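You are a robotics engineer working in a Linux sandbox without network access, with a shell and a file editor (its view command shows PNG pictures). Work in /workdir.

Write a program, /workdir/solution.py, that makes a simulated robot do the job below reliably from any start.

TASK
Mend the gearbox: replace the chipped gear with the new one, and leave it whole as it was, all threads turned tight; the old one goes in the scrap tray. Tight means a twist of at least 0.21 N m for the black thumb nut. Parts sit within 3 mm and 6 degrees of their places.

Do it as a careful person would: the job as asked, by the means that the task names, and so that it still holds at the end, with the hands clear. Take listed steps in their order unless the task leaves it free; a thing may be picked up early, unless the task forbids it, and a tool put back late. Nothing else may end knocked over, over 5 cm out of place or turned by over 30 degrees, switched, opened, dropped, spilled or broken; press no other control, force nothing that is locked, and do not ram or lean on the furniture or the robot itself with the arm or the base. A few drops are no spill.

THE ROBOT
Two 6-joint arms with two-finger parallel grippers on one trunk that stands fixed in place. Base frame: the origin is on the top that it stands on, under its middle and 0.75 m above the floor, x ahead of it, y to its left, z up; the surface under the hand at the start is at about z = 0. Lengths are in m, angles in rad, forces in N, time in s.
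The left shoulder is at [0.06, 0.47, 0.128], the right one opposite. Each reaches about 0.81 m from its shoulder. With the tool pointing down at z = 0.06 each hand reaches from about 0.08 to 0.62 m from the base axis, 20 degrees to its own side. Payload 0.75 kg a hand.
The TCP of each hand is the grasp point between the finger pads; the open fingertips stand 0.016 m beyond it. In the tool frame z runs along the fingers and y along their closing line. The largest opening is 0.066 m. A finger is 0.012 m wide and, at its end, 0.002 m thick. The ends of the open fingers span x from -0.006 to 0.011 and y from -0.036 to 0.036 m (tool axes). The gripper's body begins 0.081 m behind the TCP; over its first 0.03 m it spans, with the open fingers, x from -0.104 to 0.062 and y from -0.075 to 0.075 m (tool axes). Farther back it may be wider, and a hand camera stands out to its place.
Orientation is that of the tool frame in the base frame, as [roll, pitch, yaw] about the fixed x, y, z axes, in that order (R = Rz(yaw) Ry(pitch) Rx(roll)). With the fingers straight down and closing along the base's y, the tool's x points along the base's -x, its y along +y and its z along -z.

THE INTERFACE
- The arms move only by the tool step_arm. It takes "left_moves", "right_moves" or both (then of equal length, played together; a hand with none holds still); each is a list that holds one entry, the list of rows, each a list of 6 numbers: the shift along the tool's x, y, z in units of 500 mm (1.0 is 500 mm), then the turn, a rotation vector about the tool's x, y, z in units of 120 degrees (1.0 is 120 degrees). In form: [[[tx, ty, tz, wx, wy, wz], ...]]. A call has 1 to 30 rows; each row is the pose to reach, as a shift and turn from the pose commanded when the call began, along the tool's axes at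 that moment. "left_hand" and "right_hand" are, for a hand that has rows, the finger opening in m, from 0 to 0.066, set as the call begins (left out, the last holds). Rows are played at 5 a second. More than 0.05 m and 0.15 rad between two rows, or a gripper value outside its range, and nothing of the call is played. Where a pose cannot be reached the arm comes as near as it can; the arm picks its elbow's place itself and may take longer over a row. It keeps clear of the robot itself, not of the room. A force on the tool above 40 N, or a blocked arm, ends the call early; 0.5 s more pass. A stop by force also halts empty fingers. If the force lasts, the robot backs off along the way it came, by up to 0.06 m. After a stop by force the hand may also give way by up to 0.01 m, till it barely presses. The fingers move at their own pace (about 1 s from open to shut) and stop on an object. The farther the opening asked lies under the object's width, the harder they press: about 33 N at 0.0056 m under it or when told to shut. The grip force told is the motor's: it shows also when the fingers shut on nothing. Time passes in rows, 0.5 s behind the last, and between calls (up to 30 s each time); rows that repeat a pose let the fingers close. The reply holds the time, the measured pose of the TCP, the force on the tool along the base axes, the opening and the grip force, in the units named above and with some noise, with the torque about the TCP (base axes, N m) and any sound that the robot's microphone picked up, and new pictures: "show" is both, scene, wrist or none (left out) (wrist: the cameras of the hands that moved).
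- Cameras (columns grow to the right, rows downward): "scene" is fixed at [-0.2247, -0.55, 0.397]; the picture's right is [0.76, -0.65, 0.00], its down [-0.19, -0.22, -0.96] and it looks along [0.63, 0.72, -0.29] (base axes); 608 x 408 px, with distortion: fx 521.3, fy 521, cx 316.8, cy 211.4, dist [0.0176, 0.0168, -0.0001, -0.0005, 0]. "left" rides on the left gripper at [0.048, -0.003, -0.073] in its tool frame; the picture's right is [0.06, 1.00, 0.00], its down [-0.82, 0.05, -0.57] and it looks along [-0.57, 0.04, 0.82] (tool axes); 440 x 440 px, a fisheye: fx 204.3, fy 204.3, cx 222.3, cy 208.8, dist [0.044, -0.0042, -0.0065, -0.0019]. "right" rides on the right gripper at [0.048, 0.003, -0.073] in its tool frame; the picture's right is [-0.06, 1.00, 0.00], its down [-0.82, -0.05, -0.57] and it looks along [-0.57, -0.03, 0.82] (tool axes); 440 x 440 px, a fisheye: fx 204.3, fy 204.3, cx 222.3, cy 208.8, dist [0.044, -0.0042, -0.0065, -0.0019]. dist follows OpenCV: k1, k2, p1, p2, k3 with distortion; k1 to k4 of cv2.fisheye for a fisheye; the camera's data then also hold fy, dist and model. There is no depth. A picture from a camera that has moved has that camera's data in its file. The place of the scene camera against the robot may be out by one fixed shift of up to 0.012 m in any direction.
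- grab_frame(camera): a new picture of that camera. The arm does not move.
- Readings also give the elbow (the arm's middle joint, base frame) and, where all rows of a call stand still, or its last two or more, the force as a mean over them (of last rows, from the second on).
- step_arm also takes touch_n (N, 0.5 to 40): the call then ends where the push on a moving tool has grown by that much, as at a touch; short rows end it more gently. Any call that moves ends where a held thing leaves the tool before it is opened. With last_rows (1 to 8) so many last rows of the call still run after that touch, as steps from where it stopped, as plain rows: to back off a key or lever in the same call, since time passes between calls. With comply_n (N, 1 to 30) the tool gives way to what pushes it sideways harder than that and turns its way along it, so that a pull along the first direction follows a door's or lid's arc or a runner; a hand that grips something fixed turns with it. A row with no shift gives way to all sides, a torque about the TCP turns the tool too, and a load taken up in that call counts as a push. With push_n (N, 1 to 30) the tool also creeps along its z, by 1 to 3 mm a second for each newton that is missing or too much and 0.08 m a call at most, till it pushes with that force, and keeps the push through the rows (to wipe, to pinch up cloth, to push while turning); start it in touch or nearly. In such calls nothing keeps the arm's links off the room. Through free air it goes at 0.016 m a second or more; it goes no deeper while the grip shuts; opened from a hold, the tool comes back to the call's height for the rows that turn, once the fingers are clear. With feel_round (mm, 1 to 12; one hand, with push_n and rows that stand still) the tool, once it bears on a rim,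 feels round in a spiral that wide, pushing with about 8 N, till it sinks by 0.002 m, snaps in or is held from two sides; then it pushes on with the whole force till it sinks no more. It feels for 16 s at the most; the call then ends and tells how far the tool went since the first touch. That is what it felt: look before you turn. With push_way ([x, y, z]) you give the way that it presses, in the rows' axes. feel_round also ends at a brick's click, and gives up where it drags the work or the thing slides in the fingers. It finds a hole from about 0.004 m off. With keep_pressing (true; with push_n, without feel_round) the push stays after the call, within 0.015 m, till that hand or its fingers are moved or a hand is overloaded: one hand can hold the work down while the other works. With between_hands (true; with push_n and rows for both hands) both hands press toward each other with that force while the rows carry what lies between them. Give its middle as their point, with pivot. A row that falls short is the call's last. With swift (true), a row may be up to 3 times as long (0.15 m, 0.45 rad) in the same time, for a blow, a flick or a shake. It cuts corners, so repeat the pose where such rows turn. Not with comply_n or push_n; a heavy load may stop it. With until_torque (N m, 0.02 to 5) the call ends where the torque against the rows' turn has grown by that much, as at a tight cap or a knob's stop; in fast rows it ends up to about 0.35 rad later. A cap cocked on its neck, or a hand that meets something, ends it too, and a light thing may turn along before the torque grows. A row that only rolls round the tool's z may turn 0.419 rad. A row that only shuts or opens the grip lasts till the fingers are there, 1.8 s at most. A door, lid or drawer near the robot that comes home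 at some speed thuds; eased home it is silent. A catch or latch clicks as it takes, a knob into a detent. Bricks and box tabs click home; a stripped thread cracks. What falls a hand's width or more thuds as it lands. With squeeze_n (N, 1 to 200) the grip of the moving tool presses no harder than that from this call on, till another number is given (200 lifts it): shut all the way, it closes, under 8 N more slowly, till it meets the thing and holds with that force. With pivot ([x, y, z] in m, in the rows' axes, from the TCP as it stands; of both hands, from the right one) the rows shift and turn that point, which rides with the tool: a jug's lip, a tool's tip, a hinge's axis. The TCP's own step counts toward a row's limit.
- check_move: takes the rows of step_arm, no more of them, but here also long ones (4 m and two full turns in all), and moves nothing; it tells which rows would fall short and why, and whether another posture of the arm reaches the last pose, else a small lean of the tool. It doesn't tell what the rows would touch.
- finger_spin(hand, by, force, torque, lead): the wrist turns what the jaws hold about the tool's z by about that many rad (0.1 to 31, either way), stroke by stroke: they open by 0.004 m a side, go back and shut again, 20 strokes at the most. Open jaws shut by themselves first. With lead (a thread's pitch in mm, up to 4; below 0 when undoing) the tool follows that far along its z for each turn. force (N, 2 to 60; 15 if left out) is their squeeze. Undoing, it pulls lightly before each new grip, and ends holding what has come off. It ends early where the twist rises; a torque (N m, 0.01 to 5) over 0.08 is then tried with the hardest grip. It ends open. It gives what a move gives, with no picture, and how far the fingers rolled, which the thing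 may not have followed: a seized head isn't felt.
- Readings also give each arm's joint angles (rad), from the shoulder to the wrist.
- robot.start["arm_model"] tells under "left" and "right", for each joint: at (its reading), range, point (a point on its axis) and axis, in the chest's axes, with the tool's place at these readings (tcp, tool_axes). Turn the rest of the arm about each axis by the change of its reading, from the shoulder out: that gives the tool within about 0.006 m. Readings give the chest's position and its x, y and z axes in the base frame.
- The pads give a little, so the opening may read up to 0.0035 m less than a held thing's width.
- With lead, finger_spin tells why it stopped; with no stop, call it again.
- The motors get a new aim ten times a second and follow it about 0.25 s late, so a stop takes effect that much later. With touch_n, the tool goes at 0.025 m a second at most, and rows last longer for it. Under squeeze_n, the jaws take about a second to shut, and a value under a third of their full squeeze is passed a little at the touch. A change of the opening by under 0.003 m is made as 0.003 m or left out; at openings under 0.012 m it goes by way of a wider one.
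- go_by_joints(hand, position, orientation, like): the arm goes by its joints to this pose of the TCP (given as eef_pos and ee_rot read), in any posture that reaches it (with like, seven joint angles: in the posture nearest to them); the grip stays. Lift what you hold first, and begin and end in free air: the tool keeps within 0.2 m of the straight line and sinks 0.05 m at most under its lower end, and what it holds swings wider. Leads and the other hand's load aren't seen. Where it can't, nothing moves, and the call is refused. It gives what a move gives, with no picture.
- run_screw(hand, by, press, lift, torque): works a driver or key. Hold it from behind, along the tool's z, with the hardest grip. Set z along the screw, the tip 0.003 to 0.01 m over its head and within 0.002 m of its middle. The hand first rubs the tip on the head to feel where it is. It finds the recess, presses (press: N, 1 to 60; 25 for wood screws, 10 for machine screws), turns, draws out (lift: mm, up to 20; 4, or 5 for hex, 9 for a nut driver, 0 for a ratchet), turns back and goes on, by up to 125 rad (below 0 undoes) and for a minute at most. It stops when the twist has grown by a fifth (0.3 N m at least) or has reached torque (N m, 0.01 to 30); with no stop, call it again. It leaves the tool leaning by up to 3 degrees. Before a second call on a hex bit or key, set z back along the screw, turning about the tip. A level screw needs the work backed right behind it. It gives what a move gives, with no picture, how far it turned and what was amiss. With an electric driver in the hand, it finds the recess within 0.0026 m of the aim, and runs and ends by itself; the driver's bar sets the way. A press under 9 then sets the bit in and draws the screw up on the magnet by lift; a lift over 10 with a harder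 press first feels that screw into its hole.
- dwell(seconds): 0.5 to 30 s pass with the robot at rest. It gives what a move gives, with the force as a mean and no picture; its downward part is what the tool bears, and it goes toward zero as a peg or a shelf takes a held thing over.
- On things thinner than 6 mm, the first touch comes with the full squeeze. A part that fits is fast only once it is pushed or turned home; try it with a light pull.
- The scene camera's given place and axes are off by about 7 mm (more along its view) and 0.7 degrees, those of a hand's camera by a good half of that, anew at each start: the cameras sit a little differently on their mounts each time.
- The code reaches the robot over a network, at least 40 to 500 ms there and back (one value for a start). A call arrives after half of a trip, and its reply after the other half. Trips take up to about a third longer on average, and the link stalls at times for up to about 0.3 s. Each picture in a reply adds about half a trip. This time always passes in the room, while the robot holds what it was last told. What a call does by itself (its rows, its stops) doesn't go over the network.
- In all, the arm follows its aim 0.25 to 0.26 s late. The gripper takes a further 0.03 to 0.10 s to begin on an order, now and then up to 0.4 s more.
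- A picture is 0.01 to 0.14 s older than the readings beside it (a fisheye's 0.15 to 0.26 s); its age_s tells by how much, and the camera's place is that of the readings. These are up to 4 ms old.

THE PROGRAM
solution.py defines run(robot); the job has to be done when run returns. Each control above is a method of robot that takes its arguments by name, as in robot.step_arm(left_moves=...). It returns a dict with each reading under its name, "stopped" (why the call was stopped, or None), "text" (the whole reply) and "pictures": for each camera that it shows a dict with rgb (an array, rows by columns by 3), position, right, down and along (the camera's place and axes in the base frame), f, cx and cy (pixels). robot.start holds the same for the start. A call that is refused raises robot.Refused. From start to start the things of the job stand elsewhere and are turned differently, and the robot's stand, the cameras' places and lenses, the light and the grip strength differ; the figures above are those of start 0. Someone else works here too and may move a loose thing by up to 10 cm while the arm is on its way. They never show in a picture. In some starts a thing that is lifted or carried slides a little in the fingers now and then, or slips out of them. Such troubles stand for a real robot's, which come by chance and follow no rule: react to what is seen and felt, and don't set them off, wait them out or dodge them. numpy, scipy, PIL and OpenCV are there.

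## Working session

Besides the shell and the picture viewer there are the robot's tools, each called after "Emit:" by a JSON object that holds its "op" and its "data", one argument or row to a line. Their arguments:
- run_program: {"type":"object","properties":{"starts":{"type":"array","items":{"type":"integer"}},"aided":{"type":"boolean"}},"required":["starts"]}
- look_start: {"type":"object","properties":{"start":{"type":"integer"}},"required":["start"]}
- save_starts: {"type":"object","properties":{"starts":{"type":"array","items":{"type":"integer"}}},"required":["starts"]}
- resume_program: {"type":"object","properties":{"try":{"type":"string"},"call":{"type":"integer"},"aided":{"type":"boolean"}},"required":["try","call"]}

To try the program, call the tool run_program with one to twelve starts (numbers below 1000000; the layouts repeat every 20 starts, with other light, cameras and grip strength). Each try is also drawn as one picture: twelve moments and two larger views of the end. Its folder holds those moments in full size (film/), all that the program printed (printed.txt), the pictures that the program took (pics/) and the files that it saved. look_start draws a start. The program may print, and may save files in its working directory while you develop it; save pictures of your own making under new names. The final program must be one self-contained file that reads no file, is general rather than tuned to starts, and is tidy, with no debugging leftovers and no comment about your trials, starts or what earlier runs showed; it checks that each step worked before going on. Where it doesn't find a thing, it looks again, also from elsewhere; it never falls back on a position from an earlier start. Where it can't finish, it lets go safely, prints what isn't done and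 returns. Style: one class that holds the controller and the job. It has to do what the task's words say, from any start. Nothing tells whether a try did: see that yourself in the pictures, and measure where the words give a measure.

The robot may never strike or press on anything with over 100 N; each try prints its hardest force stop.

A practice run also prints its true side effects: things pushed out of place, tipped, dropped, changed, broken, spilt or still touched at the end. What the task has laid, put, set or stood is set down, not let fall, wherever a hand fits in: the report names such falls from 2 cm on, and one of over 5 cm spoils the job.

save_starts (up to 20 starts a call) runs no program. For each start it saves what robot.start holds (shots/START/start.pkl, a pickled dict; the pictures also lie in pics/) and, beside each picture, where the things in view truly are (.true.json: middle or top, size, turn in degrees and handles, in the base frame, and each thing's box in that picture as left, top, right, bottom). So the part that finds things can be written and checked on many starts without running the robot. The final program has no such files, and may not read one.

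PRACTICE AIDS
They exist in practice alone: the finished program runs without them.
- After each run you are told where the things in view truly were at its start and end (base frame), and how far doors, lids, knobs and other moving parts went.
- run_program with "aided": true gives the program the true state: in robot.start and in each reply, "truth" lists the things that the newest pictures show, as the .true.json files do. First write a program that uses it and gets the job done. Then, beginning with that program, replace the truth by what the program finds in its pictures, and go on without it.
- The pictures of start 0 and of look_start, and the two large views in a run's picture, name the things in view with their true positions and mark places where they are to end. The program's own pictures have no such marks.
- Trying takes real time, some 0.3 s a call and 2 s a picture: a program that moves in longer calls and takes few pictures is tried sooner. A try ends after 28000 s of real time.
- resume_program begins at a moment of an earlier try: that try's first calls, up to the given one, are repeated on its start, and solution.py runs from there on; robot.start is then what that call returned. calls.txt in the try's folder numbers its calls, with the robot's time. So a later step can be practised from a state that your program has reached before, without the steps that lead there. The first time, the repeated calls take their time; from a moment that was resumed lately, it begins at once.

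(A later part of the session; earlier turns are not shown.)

```bash
cd /workdir && cat src/20* && cat src/60*
```

```text
# ---------------------------------------------------------------- pictures and solids

WOOD, BLUE, GREY, STEEL, BLACK, UNSEEN = range(6)
TINT = np.array([-0.7, 0.5, -0.15, -0.1, -0.1, 0.0])
LIGHTNESS = np.array([1.0, 0.6, 1.0, 1.0, -0.3, 0.0])
EDGE_INSET = np.array([0.0, 0.47, 0.4, 0.0, -0.06, 0.0])


def make_view(picture):
    """A picture with its lens, and as cues each pixel's blueness, lightness and greenness."""
    rgb = picture["rgb"].astype(np.float32)
    smooth = cv2.GaussianBlur(rgb, (0, 0), 0.7) + 12
    red, green, blue = cv2.split(np.log(smooth))
    axes = Rotation.from_matrix(np.c_[picture["right"], picture["down"], picture["along"]])
    return Record(rgb=rgb, read=frame(picture["position"], axes.as_matrix()),
                  cues=np.dstack([blue - red, np.log(smooth.mean(2)), green - (red + blue) / 2]),
                  focal=np.array([picture["f"], picture["fy"]]), dist=picture["dist"],
                  centre=np.array([picture["cx"], picture["cy"]]))


def stretch(view, angle):
    k, a = view.dist, np.minimum(angle * angle, 1.9)
    return 1 + a * (k[0] + a * (k[1] + a * (k[2] + a * k[3])))


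def project(view, points):
    """Fisheye pixels of points in the camera's frame."""
    radius = np.hypot(points[..., 0], points[..., 1]) + 1e-12
    angle = np.arctan2(radius, points[..., 2])
    scale = angle * stretch(view, angle) / radius
    return view.centre + view.focal * points[..., :2] * scale[..., None]


def in_picture(view, pixels):
    size = np.array(view.rgb.shape[1::-1])
    inside = ((pixels > 4) & (pixels < size - 5)).all(-1)
    return inside & (norm((pixels - view.centre) / view.focal, axis=-1) < 1.05)


def sample(image, pixels):
    return cv2.remap(image, pixels.astype(np.float32), None, cv2.INTER_LINEAR)


def ring(radius, count=32):
    angles = np.arange(count) * 2 * np.pi / count
    return radius * np.c_[np.cos(angles), np.sin(angles)]


def oblong(x, y):
    return np.array([[x, y], [-x, y], [-x, -y], [x, -y]])


def bevelled(corners, cut):
    before, after = (unit(np.roll(corners, s, 0) - corners) * cut for s in (1, -1))
    return np.stack([corners + before, corners + after], 1).reshape(-1, 2)


def prism(corners, bottom, top, kind):
    count = len(corners)
    return np.c_[corners, np.full(count, bottom)], np.c_[corners, np.full(count, top)], kind


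def moved(solids, pose):
    return [(apply(pose, low), apply(pose, high), kind) for low, high, kind in solids]


def faces(solid):
    """Outward normals and offsets of a convex prism's sides, bottom and top."""
    low, high, _ = solid
    k = len(low) // 3
    caps = [np.cross(rim[k] - rim[0], rim[2 * k] - rim[0]) for rim in (low, high)]
    normals = unit(np.vstack([np.cross(np.roll(low, -1, 0) - low, high - low)] + caps))
    anchors = np.vstack([low, low[0], high[0]])
    normals *= np.sign(((anchors - (low + high).mean(0) / 2) * normals).sum(1))[:, None]
    return normals, (normals * anchors).sum(1)


def first_hit(solids, eye, rays):
    """Index of the solid that each ray from the eye meets first, or -1."""
    depth, which = np.full(len(rays), np.inf), np.full(len(rays), -1)
    for index, solid in enumerate(solids):
        corners = np.vstack(solid[:2]) - eye
        middle = corners.mean(0)
        size = ((corners - middle) ** 2).sum(1).max()
        near = np.flatnonzero(middle @ middle - (rays @ middle) ** 2 < size)
        normals, offsets = faces(solid)
        slope = rays[near] @ normals.T
        reach = (offsets - normals @ eye) / np.where(slope == 0, 1e-12, slope)
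        enter = np.where(slope < 0, reach, 0).max(1)
        hit = (enter < np.where(slope >= 0, reach, np.inf).min(1)) & (enter < depth[near])
        depth[near[hit]], which[near[hit]] = enter[hit], index
    return which


def contour(solid, eye, spacing=0.012):
    """Points on a solid's outline (of steel: of its top), with tangents and outward ways."""
    low, high, kind = solid
    normals, offsets = faces(solid)
    facing = normals @ eye > offsets
    side = facing[:-2]
    top, bottom, upright = side != facing[-1], side != facing[-2], side != np.roll(side, 1)
    middle = (low + high).mean(0) / 2
    if kind == STEEL:
        top, bottom, upright, middle = side | True, side & False, side & False, high.mean(0)
    begins = np.vstack([high[top], low[bottom], low[upright]])
    ends = np.vstack([np.roll(high, -1, 0)[top], np.roll(low, -1, 0)[bottom], high[upright]])
    spans = norm(unit(begins - eye) - unit(ends - eye), axis=1) + 1e-9
    marks = np.arange(spacing / 2, spans.sum(), spacing)
    edge = np.searchsorted(np.cumsum(spans), marks)
    along = (ends - begins)[edge]
    points = ends[edge] - along * ((np.cumsum(spans)[edge] - marks) / spans[edge])[:, None]
    outward = unit(np.cross(along, points - eye))
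    return points, unit(along), outward * np.sign(((points - middle) * outward).sum(1))[:, None]


def pixel_normals(view, camera, points, tangents, outward):
    pixels, along, out = (project(view, apply(inv(camera), points + 1e-4 * way))
                          for way in (0, tangents, outward))
    normals = unit((along - pixels)[:, ::-1] * [1, -1])
    return pixels, normals * np.sign((normals * (out - pixels)).sum(1))[:, None]


def edge_sites(view, camera, solids, others=()):
    """Where the solids' outlines should show, and which change of tint or light marks them."""
    eye = camera[:3, 3]
    owners = [i for i, solid in enumerate(solids) if solid[2] != UNSEEN]
    outlines = [contour(solids[i], eye) for i in owners]
    points, tangents, outward = (np.vstack(column) for column in zip(*outlines))
    owner = np.repeat(owners, [len(outline[0]) for outline in outlines])
    scene = list(solids) + list(others) + moved(view.fingers, camera)
    rays = np.vstack([unit(points - eye) + outward * k for k in (-0.01, -0.001, 0.001, 0.01)])
    hits = first_hit(scene, eye, unit(rays)).reshape(4, -1)
    deep, inner, outer, far = np.array([solid[2] for solid in scene] + [WOOD])[hits]
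    pixels, normals = pixel_normals(view, camera, points, tangents, outward)
    dark = (inner == BLACK) | (outer == BLACK)
    change = np.c_[TINT[outer] - TINT[inner], dark * (LIGHTNESS[outer] - LIGHTNESS[inner])]
    good = ((hits[1] == owner) & (deep == inner) & (far == outer) & (outer != UNSEEN)
            & in_picture(view, pixels) & (norm(change, axis=1) > 0.3))
    return points[good], pixels[good], normals[good], unit(change[good]), EDGE_INSET[inner[good]]


def find_edges(view, pixels, normals, change, reach):
    """How far along each normal the expected change lies, and whether it is there at all."""
    steps = np.arange(-reach - 1.5, reach + 1.51, 0.5)
    cues = sample(view.cues, pixels[:, None] + normals[:, None] * steps[:, None])
    profile = (cues[..., :2] * change[:, None]).sum(2)
    rise, steps = profile[:, 6:] - profile[:, :-6], steps[3:-3]
    best = (np.minimum(rise, 0.5 + 0.1 * rise) * (1 - 0.4 * (steps / reach) ** 2)).argmax(1)
    shift, found = steps[best], rise[np.arange(len(best)), best] > 0.12
    if reach > 3:
        return shift, found
    steps = np.arange(-2.5, 2.51, 0.25)
    rgb = sample(view.rgb, pixels[:, None] + normals[:, None] * (shift[:, None] + steps)[..., None])
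    sign = np.sign(change)
    profile = np.where(sign[:, 1:] != 0, rgb.mean(2) * sign[:, 1:],
                       (rgb[..., 2] - rgb[..., 0]) * sign[:, :1])
    rise = np.diff(profile, axis=1)
    rise = np.maximum(rise - 0.3 * rise.max(1, keepdims=True), 0) + 1e-9
    return shift + rise @ (steps[1:] - 0.125) / rise.sum(1), found


def track(view, camera, sites, reaches, hold=None):
    """Fits the camera's pose in a thing's frame to the edges that sites(camera) expects.

    hold gives the standard deviations with which the thing keeps its first pose, in its own axes.
    """
    first = camera
    stiffness = np.diag(np.full(6, 1e-6) if hold is None else 0.5 / np.square(hold))
    damping = np.diag([1e5] * 3 + [10.0] * 3)
    for reach in reaches:
        points, pixels, normals, change, inset = sites(camera)
        count = len(points)
        if count < 20:
            return Record(camera=first, share=0.0, count=count)
        shift, found = find_edges(view, pixels, normals, change, reach)
        seen = (pixels + normals * (shift + inset)[:, None])[found]
        points, normals = points[found], normals[found]
        for round_ in range(8):
            local = apply(inv(camera), points)
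            pixels = project(view, local)
            miss = ((seen - pixels) * normals).sum(1)
            slopes = np.stack([((project(view, local + 1e-6 * way) - pixels) * normals).sum(1) * 1e6
                               for way in camera[:3, :3]], 1)
            slopes = np.c_[slopes, np.cross(points, slopes)]
            scale = max(0.5, 0.5 * reach * 0.75 ** round_)
            weights = (1 + (miss / scale) ** 2) ** (-1 if round_ < 4 or reach < 3 else -2)
            information = slopes.T @ (slopes * weights[:, None])
            strayed = difference(first @ inv(camera), np.eye(4))
            step = np.linalg.solve(information + stiffness + damping,
                                   slopes.T @ (weights * miss) - stiffness @ strayed)
            camera = inv(twist(step)) @ camera
    return Record(camera=camera, share=(np.abs(miss) < 1).sum() / count, count=count,
                  information=information, points=points, miss=miss)


# ---------------------------------------------------------------- the hand

TIP = 0.016
WRIST = [0, 0, -0.2]


def hand_discs(gap):
    """Sections of fingers, rail, camera, motor and wrist: x, y, z and radius."""
    sides = np.array([[0.003, gap / 2 + 0.002, TIP, 0.008], [0.002, gap / 2 + 0.01, -0.002, 0.013],
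                      [0, gap / 2 + 0.02, -0.02, 0.02],
                      [0, 0.05, -0.07, 0.03], [0, 0.05, -0.11, 0.03]])
    middle = [[0.045, 0, -0.07, 0.02], [-0.05, 0, -0.085, 0.028], [-0.085, 0, -0.085, 0.028],
              [-0.08, 0, -0.115, 0.028], [*WRIST, 0.055]]
    return np.vstack([sides, sides * [1, -1, 1, 1], middle])


def finger_solids(gap):
    """Hulls of the fingers in the tool's frame, a little oversize."""
    solids = []
    for side in (-1, 1):
        def section(x0, x1, inner, outer, z):
            y0, y1 = side * (gap / 2 + inner), side * (gap / 2 + outer)
            return np.array([[x0, y0, z], [x1, y0, z], [x1, y1, z], [x0, y1, z]])
        waist = section(-0.02, 0.0195, 0.003, 0.024, -0.03)
        solids += [(section(-0.002, 0.0095, -0.001, 0.003, TIP + 0.001), waist, UNSEEN),
                   (section(-0.02, 0.021, 0.003, 0.043, -0.028),
                    section(-0.03, 0.026, 0.005, 0.043, -0.07), UNSEEN)]
    return solids + [prism(oblong(0.07, 0.08) - [0.04, 0], -0.12, -0.062, UNSEEN)]


def finger_sites(view, mount, gap):
    """The back, end and inner edge of both fingers, dark against what lies behind."""
    edges = (([17.7, 22.0, -30], [8.52, 2.24, 15.97], [1, 1, 1], np.linspace(0.03, 0.9, 22)),
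             ([8.52, 0.08, 15.97], [-1.03, -0.04, 15.75], [0, -1, 0], np.linspace(0.2, 0.85, 6)),
             ([-1.03, -0.04, 15.75], [-25.3, 6.74, -50], [0, -1, 0], np.linspace(0.04, 1, 30)))
    rows = []
    for side in (np.array([1, -1, 1]), np.ones(3)):
        for begin, end, outward, shares in edges:
            begin, end = ((np.array(p) / 1000 + [0, gap / 2, 0]) * side for p in (begin, end))
            rows += [(begin + (end - begin) * s, unit(end - begin), outward * side) for s in shares]
    points, tangents, outward = (np.array(column) for column in zip(*rows))
    pixels, normals = pixel_normals(view, mount, points, tangents, outward)
    return points, pixels, normals, np.tile([0.0, 1.0], (len(rows), 1)), np.zeros(len(rows))


def open_pixels(view, solids):
    """Mask of the picture without what the solids, given in the camera's frame, cover."""
    grid = np.dstack(np.meshgrid(*map(np.arange, view.rgb.shape[1::-1])))
    mask = in_picture(view, grid).astype(np.uint8)
    for low, high, _ in solids:
        quads = np.stack([low, np.roll(low, 1, 0), np.roll(high, 1, 0), high], 1)
        for face in [low, high, *quads]:
            if face[:, 2].min() > 0:
                rim = np.linspace(face, np.roll(face, -1, 0), 8, axis=1).reshape(-1, 3)
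                cv2.fillPoly(mask, [np.rint(project(view, rim)).astype(np.int32)], 0)
    return mask


# ---------------------------------------------------------------- the table from above

CELL = 0.004
CELLS = np.dstack(np.meshgrid(np.arange(-0.48, 0.6, CELL), np.arange(-0.72, 0.72, CELL)))


def from_above(view, height, hidden_by=(), cells=CELLS):
    """Per cell: blueness and greenness against the wood, and how steeply it is seen, if at all."""
    points = np.insert(cells, 2, height, axis=2)
    pixels = project(view, apply(inv(view.camera), points))
    mask = open_pixels(view, view.fingers + view.load + moved(hidden_by, inv(view.camera)))
    steepness = unit(view.camera[:3, 3] - points)[..., 2]
    steepness *= (sample(mask, pixels) > 0) & (steepness > 0.5)
    cues = sample(view.cues, pixels)[..., ::2]
    shown = cues[steepness > 0]
    if len(shown):
        cues -= np.median(shown[shown[:, 0] <= np.percentile(shown[:, 0], 70)], axis=0)
    return cues[..., 0], cues[..., 1], steepness


def looks_wooden(blueness, greenness):
    return (blueness > -0.45) & (blueness < 0.3) & (np.abs(greenness) < 0.11)


def at_cells(chart, points, *layers):
    column, row = np.moveaxis(np.rint((points - CELLS[0, 0]) / CELL).astype(int), -1, 0)
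    return chart[(*layers, row.clip(0, CELLS.shape[0] - 1), column.clip(0, CELLS.shape[1] - 1))]


def disc(centre, radius):
    return norm(CELLS - centre[:2], axis=2) < radius


def relief(solids):
    """Chart of the solids' heights, each painted over those before it."""
    heights = np.zeros(CELLS.shape[:2])
    for _, high, _ in solids:
        corners = np.rint((high[:, :2] - CELLS[0, 0]) / CELL * 16).astype(np.int32)
        cv2.fillConvexPoly(heights, corners, high[:, 2].mean(), shift=4)
    return heights


def distances(blocked):
    return CELL * cv2.distanceTransform((~blocked).astype(np.uint8), cv2.DIST_L2, 5)


def clearances(heights, poses, discs):
    """For each pose and each disc that rides on it, the room to whatever stands higher."""
    points = discs[:, :3] @ poses[:, :3, :3].transpose(0, 2, 1) + poses[:, None, :3, 3]
    points[..., 2] -= np.outer(norm(poses[:, :2, 2], axis=1), discs[:, 3])
    levels, layers = np.unique(np.rint(points[..., 2].clip(0, 0.16) / CELL), return_inverse=True)
    charts = [distances(heights > k * CELL) - distances(heights <= k * CELL) for k in levels]
    return at_cells(np.array(charts), points[..., :2], layers.reshape(len(poses), -1)) - discs[:, 3]


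def opened(mask, size):
    kernel = np.ones((2 * int(size / CELL / 2) + 1,) * 2)
    return cv2.morphologyEx(mask.astype(np.uint8), cv2.MORPH_OPEN, kernel) > 0


def red_patches(view):
    """Red patches: their poses, long side along y, and by how much they miss the tray's size."""
    blueness, greenness, steepness = from_above(view, 0.026)
    red = opened((greenness < -0.2) & (blueness < 0.35) & (steepness > 0), 0.012).astype(np.uint8)
    for outline in cv2.findContours(red, cv2.RETR_EXTERNAL, cv2.CHAIN_APPROX_NONE)[0]:
        centre, sides, angle = cv2.minAreaRect(outline)
        yaw = np.radians(angle + 90 * (sides[0] > sides[1]))
        yield Record(pose=level([*(CELLS[0, 0] + np.array(centre) * CELL), 0.004], yaw),
                     miss=np.abs(np.sort(sides) * CELL - [0.112, 0.142]).max())


def find_base(view):
    """Rough pose of the gearbox from its blue base."""
    blueness, _, steepness = from_above(view, 0.012)
    blueness = np.where(steepness > 0, np.clip(blueness, 0, 1.2), 0.4).astype(np.float32)
    grid = np.dstack(np.meshgrid(*[np.arange(-45, 46) * CELL] * 2))
    options = []
    for yaw in np.radians(np.arange(-88, 89, 4)):
        outside = (np.abs(grid @ rot([0, 0, yaw])[:2, :2]) - [0.065, 0.135]).max(2)
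        inside = outside <= 0
        zones = [inside, inside & (outside > -0.02), ~inside & (outside <= 0.025)]
        kernel = sum(weight * zone / zone.sum() for weight, zone in zip((0.5, 1, -1.3), zones))
        _, score, _, (column, row) = cv2.minMaxLoc(cv2.filter2D(blueness, -1, kernel))
        options.append((score, level([*CELLS[row, column], 0], yaw)))
    return max(options, key=lambda option: option[0])[1]


    # ------------------------------------------------------------ room on the table

    def chart_tall_things(self):
        """Charts the heights of the leaning leaflet, the mast and the shoulders with their feet."""
        left, right = (self.shoulder(self.arms[name]) * [1, 1, 0] for name in ("left", "right"))
        self.base = level((left + right) / 2, np.arctan2(*((left - right)[:2] * [-1, 1])))
        self.base = self.base @ frame([-self.active.points[0, 0], 0, 0])
        taken = ~opened(self.bare > 0.5, 0.024)
        big = opened(taken & (np.abs(CELLS) > np.add(BASE, 0.01)).any(2), 0.15)
        self.tall = 0.02 * big + 2.5 * distances(~big)
        self.tall += 0.03 * (disc(left, 0.125) | disc(right, 0.125))
        self.tall[disc(left, 0.08) | disc(right, 0.08)] = 1
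        for x in (-0.01, -0.06):
            self.tall[disc(apply(self.base, [x, 0, 0]), 0.05)] = 1

    def others(self, part):
        return [other for other in self.parts if other is not part and other.pose is not None]

    def heights_without(self, part):
        """Chart of the heights of the tray, the gearbox and all other parts."""
        solids = moved([prism(oblong(0.055, 0.07), 0, 0.028, UNSEEN),
                        prism(oblong(0.048, 0.063), 0, 0, UNSEEN)], self.tray) + fixed_solids()
        for other in sorted(self.others(part), key=lambda each: each.pose[2, 3]):
            solids += moved(other.solids, other.pose)
        return relief(solids)

    def obstacles(self, part):
        """The same with the tall things, what is not bare wood, and what the fingers have met."""
        odd = cv2.medianBlur((self.bare < 0.5).astype(np.uint8), 5) > 0
        odd &= (np.abs(CELLS) > BASE).any(2)
        if part.pose[2, 3] < 0.04:
            odd &= ~cells_under(part, 0.014)
        snags = [disc(snag, 0.008) * (snag[2] + 0.006) for snag in self.snags]
        return np.max([self.heights_without(part), self.tall, 0.02 * odd] + snags, axis=0)

    def rate(self, arm, part, tools, load=np.zeros((0, 4))):
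        """For each tool pose, the room round the hand when open for the part, and a cost."""
        discs = np.vstack([hand_discs(opening_for(part)), load])
        gaps = np.c_[clearances(self.obstacles(part), tools, discs), 0.01 - self.reach(arm, tools)]
        swing = np.abs(wrap(heading(tools) - self.bearing(arm, tools[:, :3, 3])))
        leaning_back = np.maximum(-tools[:, 2, 0], 0)
        wrist_too_straight = leaning_back * np.cos(swing) > 0.4
        gaps[wrist_too_straight | (swing > SWING - 0.15 - 0.25 * leaning_back)] = -1
        lowest = (tools[:, 2, :3] @ discs[:-len(load) or None, :3].T).min(1) + tools[:, 2, 3]
        return gaps.min(1), (np.exp(-gaps / 0.007).sum(1) + 300 * np.maximum(0.003 - lowest, 0)
                             + 0.01 * np.abs(wrap(heading(tools) + arm.side * np.pi / 2)))

    def grasp_pose(self, arm, part, like=None):
        """The best tool pose for taking the part, if need be among those like a given one."""
        tools, costs = crosswise_grasps(part) if is_fallen(part.pose) else upright_grasps(arm, part)
        costs += self.rate(arm, part, tools)[1]
        if like is not None:
            costs += 1e3 * (norm((tools - like)[:, :3, :3], axis=(1, 2)) > 0.45)
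        return tools[costs.argmin()]

    def hover_pose(self, part, grasp):
        """The lowest pose over a grasp from which the wide open hand can safely look at it."""
        tools = np.array([above(grasp @ frame([0, 0, -0.04]), z) for z in np.arange(0, 0.1, 0.01)])
        room = clearances(self.heights_without(part), tools, hand_discs(OPEN)).min(1)
        return tools[np.minimum(room, 0.012).argmax()]

    def free_spot(self, part, grip, *arms):
        """The first arm's tool pose for laying the part where there is room for all the arms."""
        spots = CELLS[::2, ::2][self.bare[::2, ::2] > 0.5]
        x, y, _ = apply(inv(self.base), np.c_[spots, np.zeros(len(spots))]).T
        spans = np.array([norm(spots - self.shoulder(arm)[:2], axis=1) for arm in arms])
        usable = (x > 0.03) & (np.abs(y) < 0.54) & (spots[:, 0] < 0.2)
        usable &= (spans.min(0) > 0.2) & (spans.max(0) < 0.55)
        drawback = (0.02 * norm(spots, axis=1) + 0.1 * np.maximum(spans.max(0) - 0.48, 0)
                    + 0.15 * np.maximum(0.2 - np.hypot(x, y), 0)
                    + 0.5 * np.maximum(spots[:, 0] - 0.07, 0))
        spots, drawback, room = spots[usable], drawback[usable], 0.026
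        yaws = np.arange(12) * np.pi / 6
        tools = spread_over(spots, [laying(part, grip, [0, 0, 0], yaw) for yaw in yaws])
        load = footprint(part)
        load[:, :3] = apply(grip, load[:, :3])
        for arm in arms[::-1]:
            rooms, costs = np.reshape(self.rate(arm, part, tools, load), (2, -1, len(yaws)))
            room = np.minimum(room, rooms[np.arange(len(spots)), costs.argmin(1)])
        if arms[0] is arms[-1] and self.stack[-1].fitted:
            margin = 0.045 + footprint(part)[-1].sum()
            for kept_free in (self.relay, self.new_gear.pose):
                room = np.minimum(room, norm(spots - kept_free[:2, 3], axis=1) - margin)
        best = np.argmax(room - drawback)
        if room[best] < -0.002:
            raise RuntimeError(f"there is no room to put the {part.name} down")
        return tools[len(yaws) * best + costs[best].argmin()]

    def arm_for(self, *poses):
        """The arm that reaches all of these part poses best, or None if neither does."""
        tools = [downward([*pose[:2, 3], 0.15 if pose[2, 3] > 0.03 else 0.06], 0) for pose in poses]
        strains = {}
        for name, arm in self.arms.items():
            strain = max(self.reach(arm, tool) for tool in tools)
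            if strain < 0 or len(poses) == 1:
                strains[name] = strain - 0.012 * (arm is self.active and strain < 0)
        return self.arms[min(strains, key=strains.get)] if strains else None
```

```bash
cd /workdir && cat src/50* src/55* && cat src/10*
```

```text
# ---------------------------------------------------------------- the controller

OPEN = 0.066
TRAVEL_Z = 0.17
REACH = ([0.02, 0.13, 0.17, 0.25], [0.595, 0.565, 0.55, 0.5])  # by height, from the shoulder
SWING = 1.9  # how far the wrist is rolled either way
GRIP_POINT = np.array([0.003, 0, TIP + 0.004])  # where a held part's frame lies in the tool's
PINCH_POINT = GRIP_POINT - [0, 0, 0.006]  # where the fingertips pinch it
TWIST_AIM, TWIST_LEAST = 0.42, 0.35  # N m as read, which includes the wrist's friction
LIGHT_PULL = 14  # N as read, which includes the joints' friction
LEAN_AHEAD, LEAN_BACK = 0.62, -0.87  # the hand's pitch when it takes a fallen part, and lays it
RETRIES = 5
SHIFT_UNIT, TURN_UNIT = 0.5, np.radians(120)


def opening_for(part):
    return min(OPEN, 2 * part.radius + 0.016)


def is_square(grip):
    return grip[2, 2] < -np.cos(0.14) and norm(grip[:3, 3] - GRIP_POINT) < 0.007


def is_crosswise(grip):
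    return is_fallen(downward([0, 0, 0], 0) @ grip)


def laying(part, grip, position, yaw):
    """The tool pose that lays a part flat or, if it is held crosswise, turned on by a quarter."""
    if not is_crosswise(grip):
        return level(position, yaw - heading(inv(grip))) @ inv(grip)
    tool = downward(position, yaw) @ pitched(LEAN_BACK) @ frame(-PINCH_POINT)
    return above(tool, position[2] - underside(part, tool @ grip))


def upright_grasps(arm, part):
    """Tool poses for taking a part, and their drawbacks."""
    square = -arm.side * np.pi / 2
    turns, pitches = np.arange(72) * np.pi / 36, (0, 0.35, -0.35)
    if over_pin(part):
        turns, pitches = np.array([square - yaw_of(part.pose)]), (0,)
    elif part.sort == "plate":
        turns = np.array([square, -square])
    if part.teeth:  # a finger spans two teeth
        period = (2 - part.teeth % 2) * np.pi / part.teeth
        turns += wrap(np.pi / part.teeth + np.pi / 2 - turns, period)
    turns, pitches = np.array(list(product(turns, pitches))).T
    tools = [part.pose @ downward([0, 0, 0.006], turn) @ pitched(pitch) @ frame(-PINCH_POINT)
             for turn, pitch in zip(turns, pitches)]
    return np.array(tools), 2 * (pitches != 0) + 1.5 * (turns != square) * (part.sort == "plate")


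def crosswise_grasps(part):
    """The same for a fallen part: across a level diameter, best leaning toward its top."""
    x, y = part.pose[:2, 2]
    middle = apply(part.pose, [0, 0, 0.6 * part.height]) - [0, 0, 0.002 * np.hypot(x, y)]
    turns = np.arange(0, 6.2, np.pi / 18 if is_upside_down(part.pose) else np.pi)
    turns, pitches = np.array(list(product(turns, np.linspace(-0.5, 1, 4) * LEAN_AHEAD))).T
    tools = [downward(middle, np.arctan2(y, x) + turn) @ pitched(pitch) @ frame(-PINCH_POINT)
             for turn, pitch in zip(turns, pitches)]
    wrong_way = (turns != 0) * np.hypot(x, y) * (part.under_marks is not None)
    return np.array(tools), LEAN_AHEAD - pitches + 0.8 * wrong_way


class GearboxRepair:
    """The controller of both arms, and the job."""

    def __init__(self, robot):
        self.robot = robot
        self.reply = robot.start
        self.arms = {name: self.make_arm(name) for name in ("left", "right")}
        self.stack = make_parts()
        self.new_gear = make_gear("new gear", 25, -1, 1)
        self.new_gear.fitted, self.new_gear.pose = False, None
        self.fixed_gear = make_gear("fixed gear", 19, 1, 1)
        self.parts = self.stack + [self.new_gear, self.fixed_gear]
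        self.bare, self.seen, self.vain_looks = np.zeros((3, *CELLS.shape[:2]))
        self.active = self.arms["left"]
        self.snags = []
        self.base = self.tall = self.tray = self.relay = None
        self.read_joints()

    def make_arm(self, name):
        model = self.robot.start["arm_model"][name]
        chest = np.round(self.robot.start["chest position"], 3)
        tool_axes = Rotation.from_matrix(np.transpose(model["tool_axes"])).as_matrix()
        limits = np.array(model["range"])[JOINTS].T + [[0.03], [-0.03]]
        limits[0, 2] = 0.33
        arm = Record(name=name, side=1 if name == "left" else -1, limits=limits,
                     zero=np.array(model["at"])[JOINTS], axes=unit(np.array(model["axis"])[JOINTS]),
                     points=np.array(model["point"])[JOINTS] + chest,
                     tool=frame(model["tcp"] + chest, tool_axes), stand=np.eye(4),
                     errors=np.zeros(len(ERROR_SIZE)), sightings=[], wind=np.zeros(6),
                     held=None, grip=None)
        arm.mount = inv(arm.tool) @ make_view(self.robot.start["pictures"][name]).read
        return arm

    # ------------------------------------------------------------ readings and moves

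    def call(self, control, **arguments):
        self.reply = getattr(self.robot, control)(**arguments)
        self.read_joints()
        return self.reply

    def read_joints(self):
        """The joint and the pose readings are both rounded, so their mean is used."""
        for name, arm in self.arms.items():
            q = np.array(self.reply[name + "_joint angles"])[JOINTS]
            axes = Rotation.from_euler("xyz", self.reply[name + "_ee_rot"]).as_matrix()
            arm.q = (q + joints_for(arm, frame(self.reply[name + "_eef_pos"], axes), q)) / 2

    def gap(self, arm):
        return self.reply[arm.name + "_finger_gap"]

    def grips(self, arm, part):
        return -0.002 < 2 * part.radius - self.gap(arm) < (0.012 if part.teeth else 0.005)

    @staticmethod
    def tool(arm):
        return chain(arm, arm.q, arm.errors)[0]

    def step(self, arm, rows, opening=None, **options):
        """Plays rows in m and rad along the tool's axes; tells whether they ran to their end."""
        rows = np.asarray(rows) / np.repeat([SHIFT_UNIT, TURN_UNIT], 3)
        options[arm.name + "_moves"] = [rows.tolist()]
        if opening is not None:
            options[arm.name + "_hand"] = float(min(opening, OPEN))
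        start = arm.q
        stopped = self.call("step_arm", **options)["stopped"]
        wind = np.where(np.abs(arm.q - start) > 0.003, np.sign(arm.q - start) * DEAD_BAND, arm.wind)
        arm.wind = np.zeros(6) if stopped else wind
        if arm.held and ("left the tool" in str(stopped) or not self.grips(arm, arm.held)):
            part, arm.held = arm.held, None
            part.pose = self.tool(arm) @ arm.grip
            raise RuntimeError(f"the {part.name} slipped out of the fingers")
        return not stopped

    def play(self, arm, path, **options):
        """Plays a path of joint angles, leading each joint by its dead band."""
        for begin in range(0, len(path), 30):
            start, rows = arm.q, []
            origin, wind, aim = inv(chain(arm, start + arm.wind)[0]), arm.wind, start
            for q in path[begin:begin + 30]:
                moves = np.abs(q - aim) > 0.0004 + 0.1 * DEAD_BAND
                wind = np.where(moves, np.sign(q - aim) * DEAD_BAND, wind)
                aim = np.where(moves, q, aim)
                rows.append(difference(origin @ chain(arm, aim + wind)[0], np.eye(4)))
            if not self.step(arm, rows, **options):
                return False
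            followed = (arm.q - start) * np.sign(wind) > 0.003
            arm.wind = np.where(followed, wind, np.clip(aim + wind - arm.q, -DEAD_BAND, DEAD_BAND))
        return True

    def line(self, arm, goal, pace=0.02, start=None):
        """Joint path along a straight line, slowing down at its end."""
        q = arm.q if start is None else start
        pose = chain(arm, q, arm.errors)[0]
        shift = goal[:3, 3] - pose[:3, 3]
        swing = self.wrist_turn(arm, goal) - self.wrist_turn(arm, pose)
        lean = rotvec(rot([0, 0, -swing]) @ goal[:3, :3] @ pose[:3, :3].T)
        count = int(max(norm(shift) / pace, (abs(swing) + norm(lean)) / 0.1)) + 1
        shares = np.arange(1.0, count + 1)
        if norm(shift) / count > 0.006 or abs(swing) > 0.1:
            shares = np.r_[0.3, shares[:-1], count - 0.4, count - 0.1, count]
        path = []
        for share in shares / count:
            axes = rot([0, 0, swing * share]) @ rot(lean * share) @ pose[:3, :3]
            q = joints_for(arm, frame(pose[:3, 3] + shift * share, axes), q, arm.errors)
            path.append(q)
        return path

    @staticmethod
    def shoulder(arm):
        return apply(arm.stand, arm.points[1] + arm.errors[12:15])

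    def bearing(self, arm, positions):
        """The heading from the arm's shoulder to one position or many."""
        x, y = ((positions - self.shoulder(arm)) @ arm.stand[:3, :2]).T
        return np.arctan2(y, x) + rotvec(arm.stand[:3, :3])[2]

    def wrist_turn(self, arm, pose):
        """The pose's heading, counted so that it never passes the wrist's stop."""
        bearing = self.bearing(arm, pose[:3, 3])
        return bearing + wrap(heading(pose) - bearing)

    def reach(self, arm, poses):
        """How far tool poses lie beyond the arm's reach; negative if within."""
        wrists = (poses @ [*WRIST, 1])[..., :3]
        return (norm((wrists - self.shoulder(arm))[..., :2], axis=-1)
                - np.interp(wrists[..., 2] + WRIST[2], *REACH))

    def move(self, arm, goal, pace=0.02, **options):
        return self.play(arm, self.line(arm, goal, pace), **options)

    def travel(self, arm, goal, slack=0.0, **options):
        """Goes to the goal, if it is far then over the top, with the other arm out of the way.

        With slack, it stays that far within its reach, and as near as it gets is near enough.
        """
        if arm is not self.active:
            self.rest(self.active)
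            self.active = arm
        for pace in (0.025, 0.012, 0.006):
            pose, path, stops = self.tool(arm), [], [goal]
            if norm((goal - pose)[:2, 3]) > 0.03 or abs(wrap(heading(goal) - heading(pose))) > 0.3:
                stops[:0] = [downward([*end[:2, 3], TRAVEL_Z], heading(end)) for end in (pose, goal)
                             if end[2, 3] < TRAVEL_Z - 0.012]
            for stop in stops:
                inward = unit((self.shoulder(arm) - stop[:3, 3]) * [1, 1, 0])
                stop = frame(inward * max(0, self.reach(arm, stop) + slack)) @ stop
                path += self.line(arm, stop, pace, path[-1] if path else None)
            ran = self.play(arm, path, **options)
            if ran and (slack or norm((self.tool(arm) - stop)[:3, 3]) < 0.02):
                return
        raise RuntimeError(f"the {arm.name} arm is held up on its way")

    def rest(self, arm):
        self.travel(arm, arm.stand @ downward([0.26, arm.side * 0.45, 0.25], -arm.side * 0.5))

    def trim(self, arm, goal, point, within, turn_within=0.03, tries=5):
        """Brings a point of the tool onto its goal sideways with the easy-going wrist alone."""
        for _ in range(tries):
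            pose, jacobian, _ = chain(arm, arm.q, arm.errors)
            miss = np.r_[(apply(goal, point) - apply(pose, point))[:2], difference(goal, pose)[5]]
            if norm(miss[:2]) < within and abs(miss[2]) < turn_within:
                return
            jacobian[:3] += np.cross(jacobian[3:].T, pose[:3, :3] @ point).T
            step = np.linalg.solve(jacobian[[0, 1, 5], 3:], miss)
            self.play(arm, [arm.q + np.r_[0, 0, 0, np.clip(0.8 * step, -0.03, 0.03)]])

    def rise(self, arm, z):
        """Draws the tool straight up to a height, at a pace that a snag can stop."""
        goal = above(self.tool(arm), z - self.tool(arm)[2, 3])
        for _ in range(6):
            path = self.line(arm, goal, 0.005)
            if self.tool(arm)[2, 3] > chain(arm, path[-1], arm.errors)[0][2, 3] - 0.008:
                return
            self.play(arm, path)
        raise RuntimeError(f"the {arm.name} hand does not come free")

    def press(self, arm, force, turns, **options):
        """Presses straight down for as many rows as there are turns about the vertical."""
        down = -self.tool(arm)[2, :3]
        self.step(arm, [[0, 0, 0, *(down * turn)] for turn in turns], push_n=force,
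                  push_way=down.tolist(), **options)

    def set_fingers(self, arm, opening, **options):
        self.step(arm, np.zeros((1, 6)), opening, **options)

    # ------------------------------------------------------------ looking and calibration

    def snap(self, arm):
        """A picture from the hand at rest."""
        self.call("dwell", seconds=0.5)
        view = make_view(self.robot.grab_frame(camera=arm.name)["pictures"][arm.name])
        view.fingers = moved(finger_solids(self.gap(arm)), inv(arm.mount))
        load = moved(arm.held.solids, inv(arm.mount) @ arm.grip) if arm.held else []
        view.load = [(low, high, UNSEEN) for low, high, _ in load]
        view.open = open_pixels(view, view.fingers)
        view.fields = edge_fields(view)
        view.camera = self.tool(arm) @ arm.mount
        return view

    def gearbox(self):
        fitted = [moved(part.solids, part.seat) for part in self.parts if part.fitted]
        return sum(fitted, fixed_solids())

    def track_gearbox(self, view, camera, reaches):
        solids = self.gearbox()
        return track(view, camera,
                     lambda pose: edge_sites(view, pose, solids, moved(view.load, pose)), reaches)

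    def look(self, arm, reaches=(5, 3, 2.5)):
        """A picture, which also updates the arm's calibration and the chart of the table."""
        view = self.snap(arm)
        fit = self.track_gearbox(view, view.camera, reaches)
        if fit.share > 0.75 and fit.count > 150:
            self.add_sighting(arm, fit)
            view.camera = self.tool(arm) @ arm.mount
        blueness, greenness, steepness = from_above(view, 0.004, self.gearbox())
        wooden, weight = looks_wooden(blueness, greenness), steepness ** 4
        self.bare += (wooden - self.bare) * weight / (self.seen + weight + 1e-9)
        self.seen = np.minimum(self.seen + weight, 0.8)
        return view

    def look_from(self, arm, goal, *reaches):
        self.travel(arm, goal, 0.015, opening=None if arm.held else OPEN)
        return self.look(arm, *reaches)

    @staticmethod
    def add_sighting(arm, fit):
        lever = np.eye(6)
        lever[:3, 3:] = np.cross(np.eye(3), fit.camera[:3, 3]).T
        spread = 0.5 * lever @ inv(fit.information) @ lever.T
        spread += np.diag(np.square([0.0002] * 3 + [0.0008] * 3))
        arm.sightings.append((arm.q, fit.camera, inv(spread)))
        del arm.sightings[12:-30]
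        arm.errors = fit_errors(arm)

    def find_mount(self, arm):
        """Finds where the camera sits on the hand from the fingers against the table."""
        fits = []
        for x, y in ((0.28, 0.35), (0.2, 0.45), (0.24, 0.25), (0.32, 0.45)):
            self.travel(arm, downward([x, arm.side * y, 0.2], -arm.side * 1.2), opening=OPEN)
            view, gap = self.snap(arm), self.gap(arm)
            fits += [track(view, frame(shift) @ arm.mount, lambda at: finger_sites(view, at, gap),
                           (20, 10, 5, 2.5, 2.5), hold=[0.02] * 3 + [0.008] * 3)
                     for shift in product((-0.007, 0, 0.007), repeat=3)]
            best = max(fits, key=lambda fit: fit.share)
            if best.share > 0.95:
                break
        if best.share < 0.8:
            raise RuntimeError(f"the {arm.name} camera does not show its fingers")
        arm.mount = best.camera

    def find_gearbox(self, arm):
        for x, y, yaw in ((0.28, 0.12, -1.57), (0.27, 0.02, -1), (0.3, 0.3, 0), (0.2, 0, -1.57)):
            self.travel(arm, downward([x, arm.side * y, 0.22], arm.side * yaw), 0.015)
            view = self.snap(arm)
            base = find_base(view)
            fit = max((self.track_gearbox(view, inv(base @ level([0, 0, 0], flip)) @ view.camera,
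                                          (14, 10, 8, 5, 3, 2.5)) for flip in (0, np.pi)),
                      key=lambda option: option.share)
            if fit.share > 0.8 and fit.count > 200:
                seen = fit.camera @ inv(view.camera)
                stand = level([0, 0, 0], yaw_of(seen))
                arm.stand = frame((fit.camera - stand @ view.camera)[:3, 3] * [1, 1, 0]) @ stand
                self.add_sighting(arm, fit)
                return
        raise RuntimeError("the gearbox is not to be seen")

    def calibrate(self, arm):
        """Learns the arm's errors by viewing the gearbox from many sides."""
        self.find_mount(arm)
        self.find_gearbox(arm)
        for x, y, yaw in ((0, 0.1, -2.3), (-0.05, 0.03, -1.3), (0.01, 0, -1.57), (-0.02, 0, -0.6),
                          (0, 0.1, 0), (0, 0, 0.8), (0, 0, 1.5), (-0.02, -0.05, 0)):
            reaches = (20, 14) * (len(arm.sightings) < 3) + (8, 5, 3, 2.5)
            self.look_from(arm, downward([x, y * arm.side, 0.165], yaw * arm.side), reaches)
        if len(arm.sightings) < 5:
            raise RuntimeError(f"the {arm.name} arm could not be calibrated")

    def survey(self, arm, yaw=np.pi / 2):
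        """Pictures of the arm's side of the table."""
        views = []
        for x, y in ((0.17, 0.12), (0.36, 0.12), (0.37, 0.27), (0.22, 0.27), (0.37, 0.43)):
            goal = arm.stand @ downward([x, arm.side * y, 0.18], -arm.side * yaw)
            goal[0, 3] = min(goal[0, 3], 0.07)
            views.append(self.look_from(arm, goal))
        return views

"""Mends the gearbox with the hand cameras as the only measuring tools.

The gearbox serves as the calibration target for both arms, and all poses are kept in its
frame (the "room"): origin on the table under its middle, y along the end plate, z up.
"""
from contextlib import suppress
from itertools import product
from types import SimpleNamespace as Record

import cv2
import numpy as np
from numpy.linalg import inv, norm
from scipy.spatial.transform import Rotation

# ---------------------------------------------------------------- geometry


def rot(vector):
    return cv2.Rodrigues(np.asarray(vector, float))[0]


def rotvec(matrix):
    return Rotation.from_matrix(matrix).as_rotvec()


def frame(position=(0, 0, 0), axes=np.eye(3)):
    pose = np.eye(4)
    pose[:3, :3], pose[:3, 3] = axes, position
    return pose


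def twist(x):
    return frame(x[:3], rot(x[3:]))


def level(position, yaw=0.0):
    return frame(position, rot([0, 0, yaw]))


def downward(position, yaw):
    """Tool pose with the fingers down and the camera facing along the heading yaw."""
    return level(position, yaw) @ np.diag([-1.0, 1.0, -1.0, 1.0])


def pitched(angle):
    return twist([0, 0, 0, 0, angle, 0])


def above(pose, height):
    return frame([0, 0, height]) @ pose


def heading(tool):
    return np.arctan2(-tool[..., 0, 1], tool[..., 1, 1])


def yaw_of(pose):
    return np.arctan2(pose[1, 0] - pose[0, 1], pose[0, 0] + pose[1, 1])


def wrap(angle, period=2 * np.pi):
    return (angle + period / 2) % period - period / 2


def apply(pose, points):
    return np.asarray(points) @ pose[:3, :3].T + pose[:3, 3]


def difference(goal, pose):
    return np.r_[goal[:3, 3] - pose[:3, 3], rotvec(goal[:3, :3] @ pose[:3, :3].T)]


def unit(vectors):
    return vectors / (norm(vectors, axis=-1, keepdims=True) + 1e-12)


# ---------------------------------------------------------------- arm kinematics

JOINTS = [0, 1, 3, 4, 5, 6]
DEAD_BAND = np.array([2.5, 16, 6, 0.7, 2.5, 3]) * 1e-3
# Expected size of an arm's errors: joint zeros, sag, and a small twist of each link.
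ERROR_SIZE = np.r_[0.06, [0.025] * 5, [0.015] * 6,
                   0.03, 0.03, 0.001, [0.004] * 3, ([0.0008] * 3 + [0.005] * 3) * 5]


def chain(arm, q, errors=None):
    """Tool pose, joint Jacobian and link frames: as read, or in the room with the errors."""
    pose, links = np.eye(4), []
    if errors is not None:
        q = q + errors[:6] + errors[6:12] * chain(arm, q)[1][2]
        pose = arm.stand
    for j in range(6):
        pose = pose @ frame(arm.points[j])
        if errors is not None:
            pose = pose @ twist(errors[12 + 6 * j:18 + 6 * j])
        links.append(pose)
        turn = rot(arm.axes[j] * (q[j] - arm.zero[j]))
        pose = pose @ frame(-turn @ arm.points[j], turn)
    pose, links = pose @ arm.tool, np.array(links)
    axes = np.einsum("jab,jb->ja", links[:, :3, :3], arm.axes)
    return pose, np.vstack([np.cross(axes, pose[:3, 3] - links[:, :3, 3]).T, axes.T]), links


def joints_for(arm, goal, q, errors=None):
    """Joint angles near q, within their limits, that come closest to the goal."""
    for _ in range(25):
        pose, jacobian, _ = chain(arm, q, errors)
        for _ in range(2):
            step = np.linalg.solve(jacobian.T @ jacobian + 1e-6 * np.eye(6),
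                                   jacobian.T @ difference(goal, pose))
            jacobian[:, np.where(step < 0, q <= arm.limits[0], q >= arm.limits[1])] = 0
        q = np.clip(q + step / max(1, 2 * np.abs(step).max()), *arm.limits)
        if norm(step) < 1e-4:
            break
    return q


def fit_errors(arm):
    """The arm's errors that best explain where its camera was seen to be."""
    errors = arm.errors
    for _ in range(2):
        matrix, vector = np.diag(ERROR_SIZE ** -2), -errors / ERROR_SIZE ** 2
        for q, camera, weight in arm.sightings:
            tool, jacobian, links = chain(arm, q, errors)
            expected = tool @ arm.mount
            joints = jacobian.copy()
            joints[:3] += np.cross(jacobian[3:].T, expected[:3, 3] - tool[:3, 3]).T
            slopes = [joints, joints * jacobian[2]]
            for link in links:
                axes = link[:3, :3]
                lever = np.cross(axes.T, expected[:3, 3] - link[:3, 3]).T
                slopes.append(np.block([[axes, lever], [np.zeros((3, 3)), axes]]))
            slopes = np.hstack(slopes)
            miss = difference(camera, expected)
            weight = weight / (1 + (miss @ weight @ miss / 60 if len(arm.sightings) > 10 else 0))
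            matrix = matrix + slopes.T @ weight @ slopes
            vector = vector + slopes.T @ weight @ miss
        errors = errors + np.linalg.solve(matrix, vector)
    return errors
```

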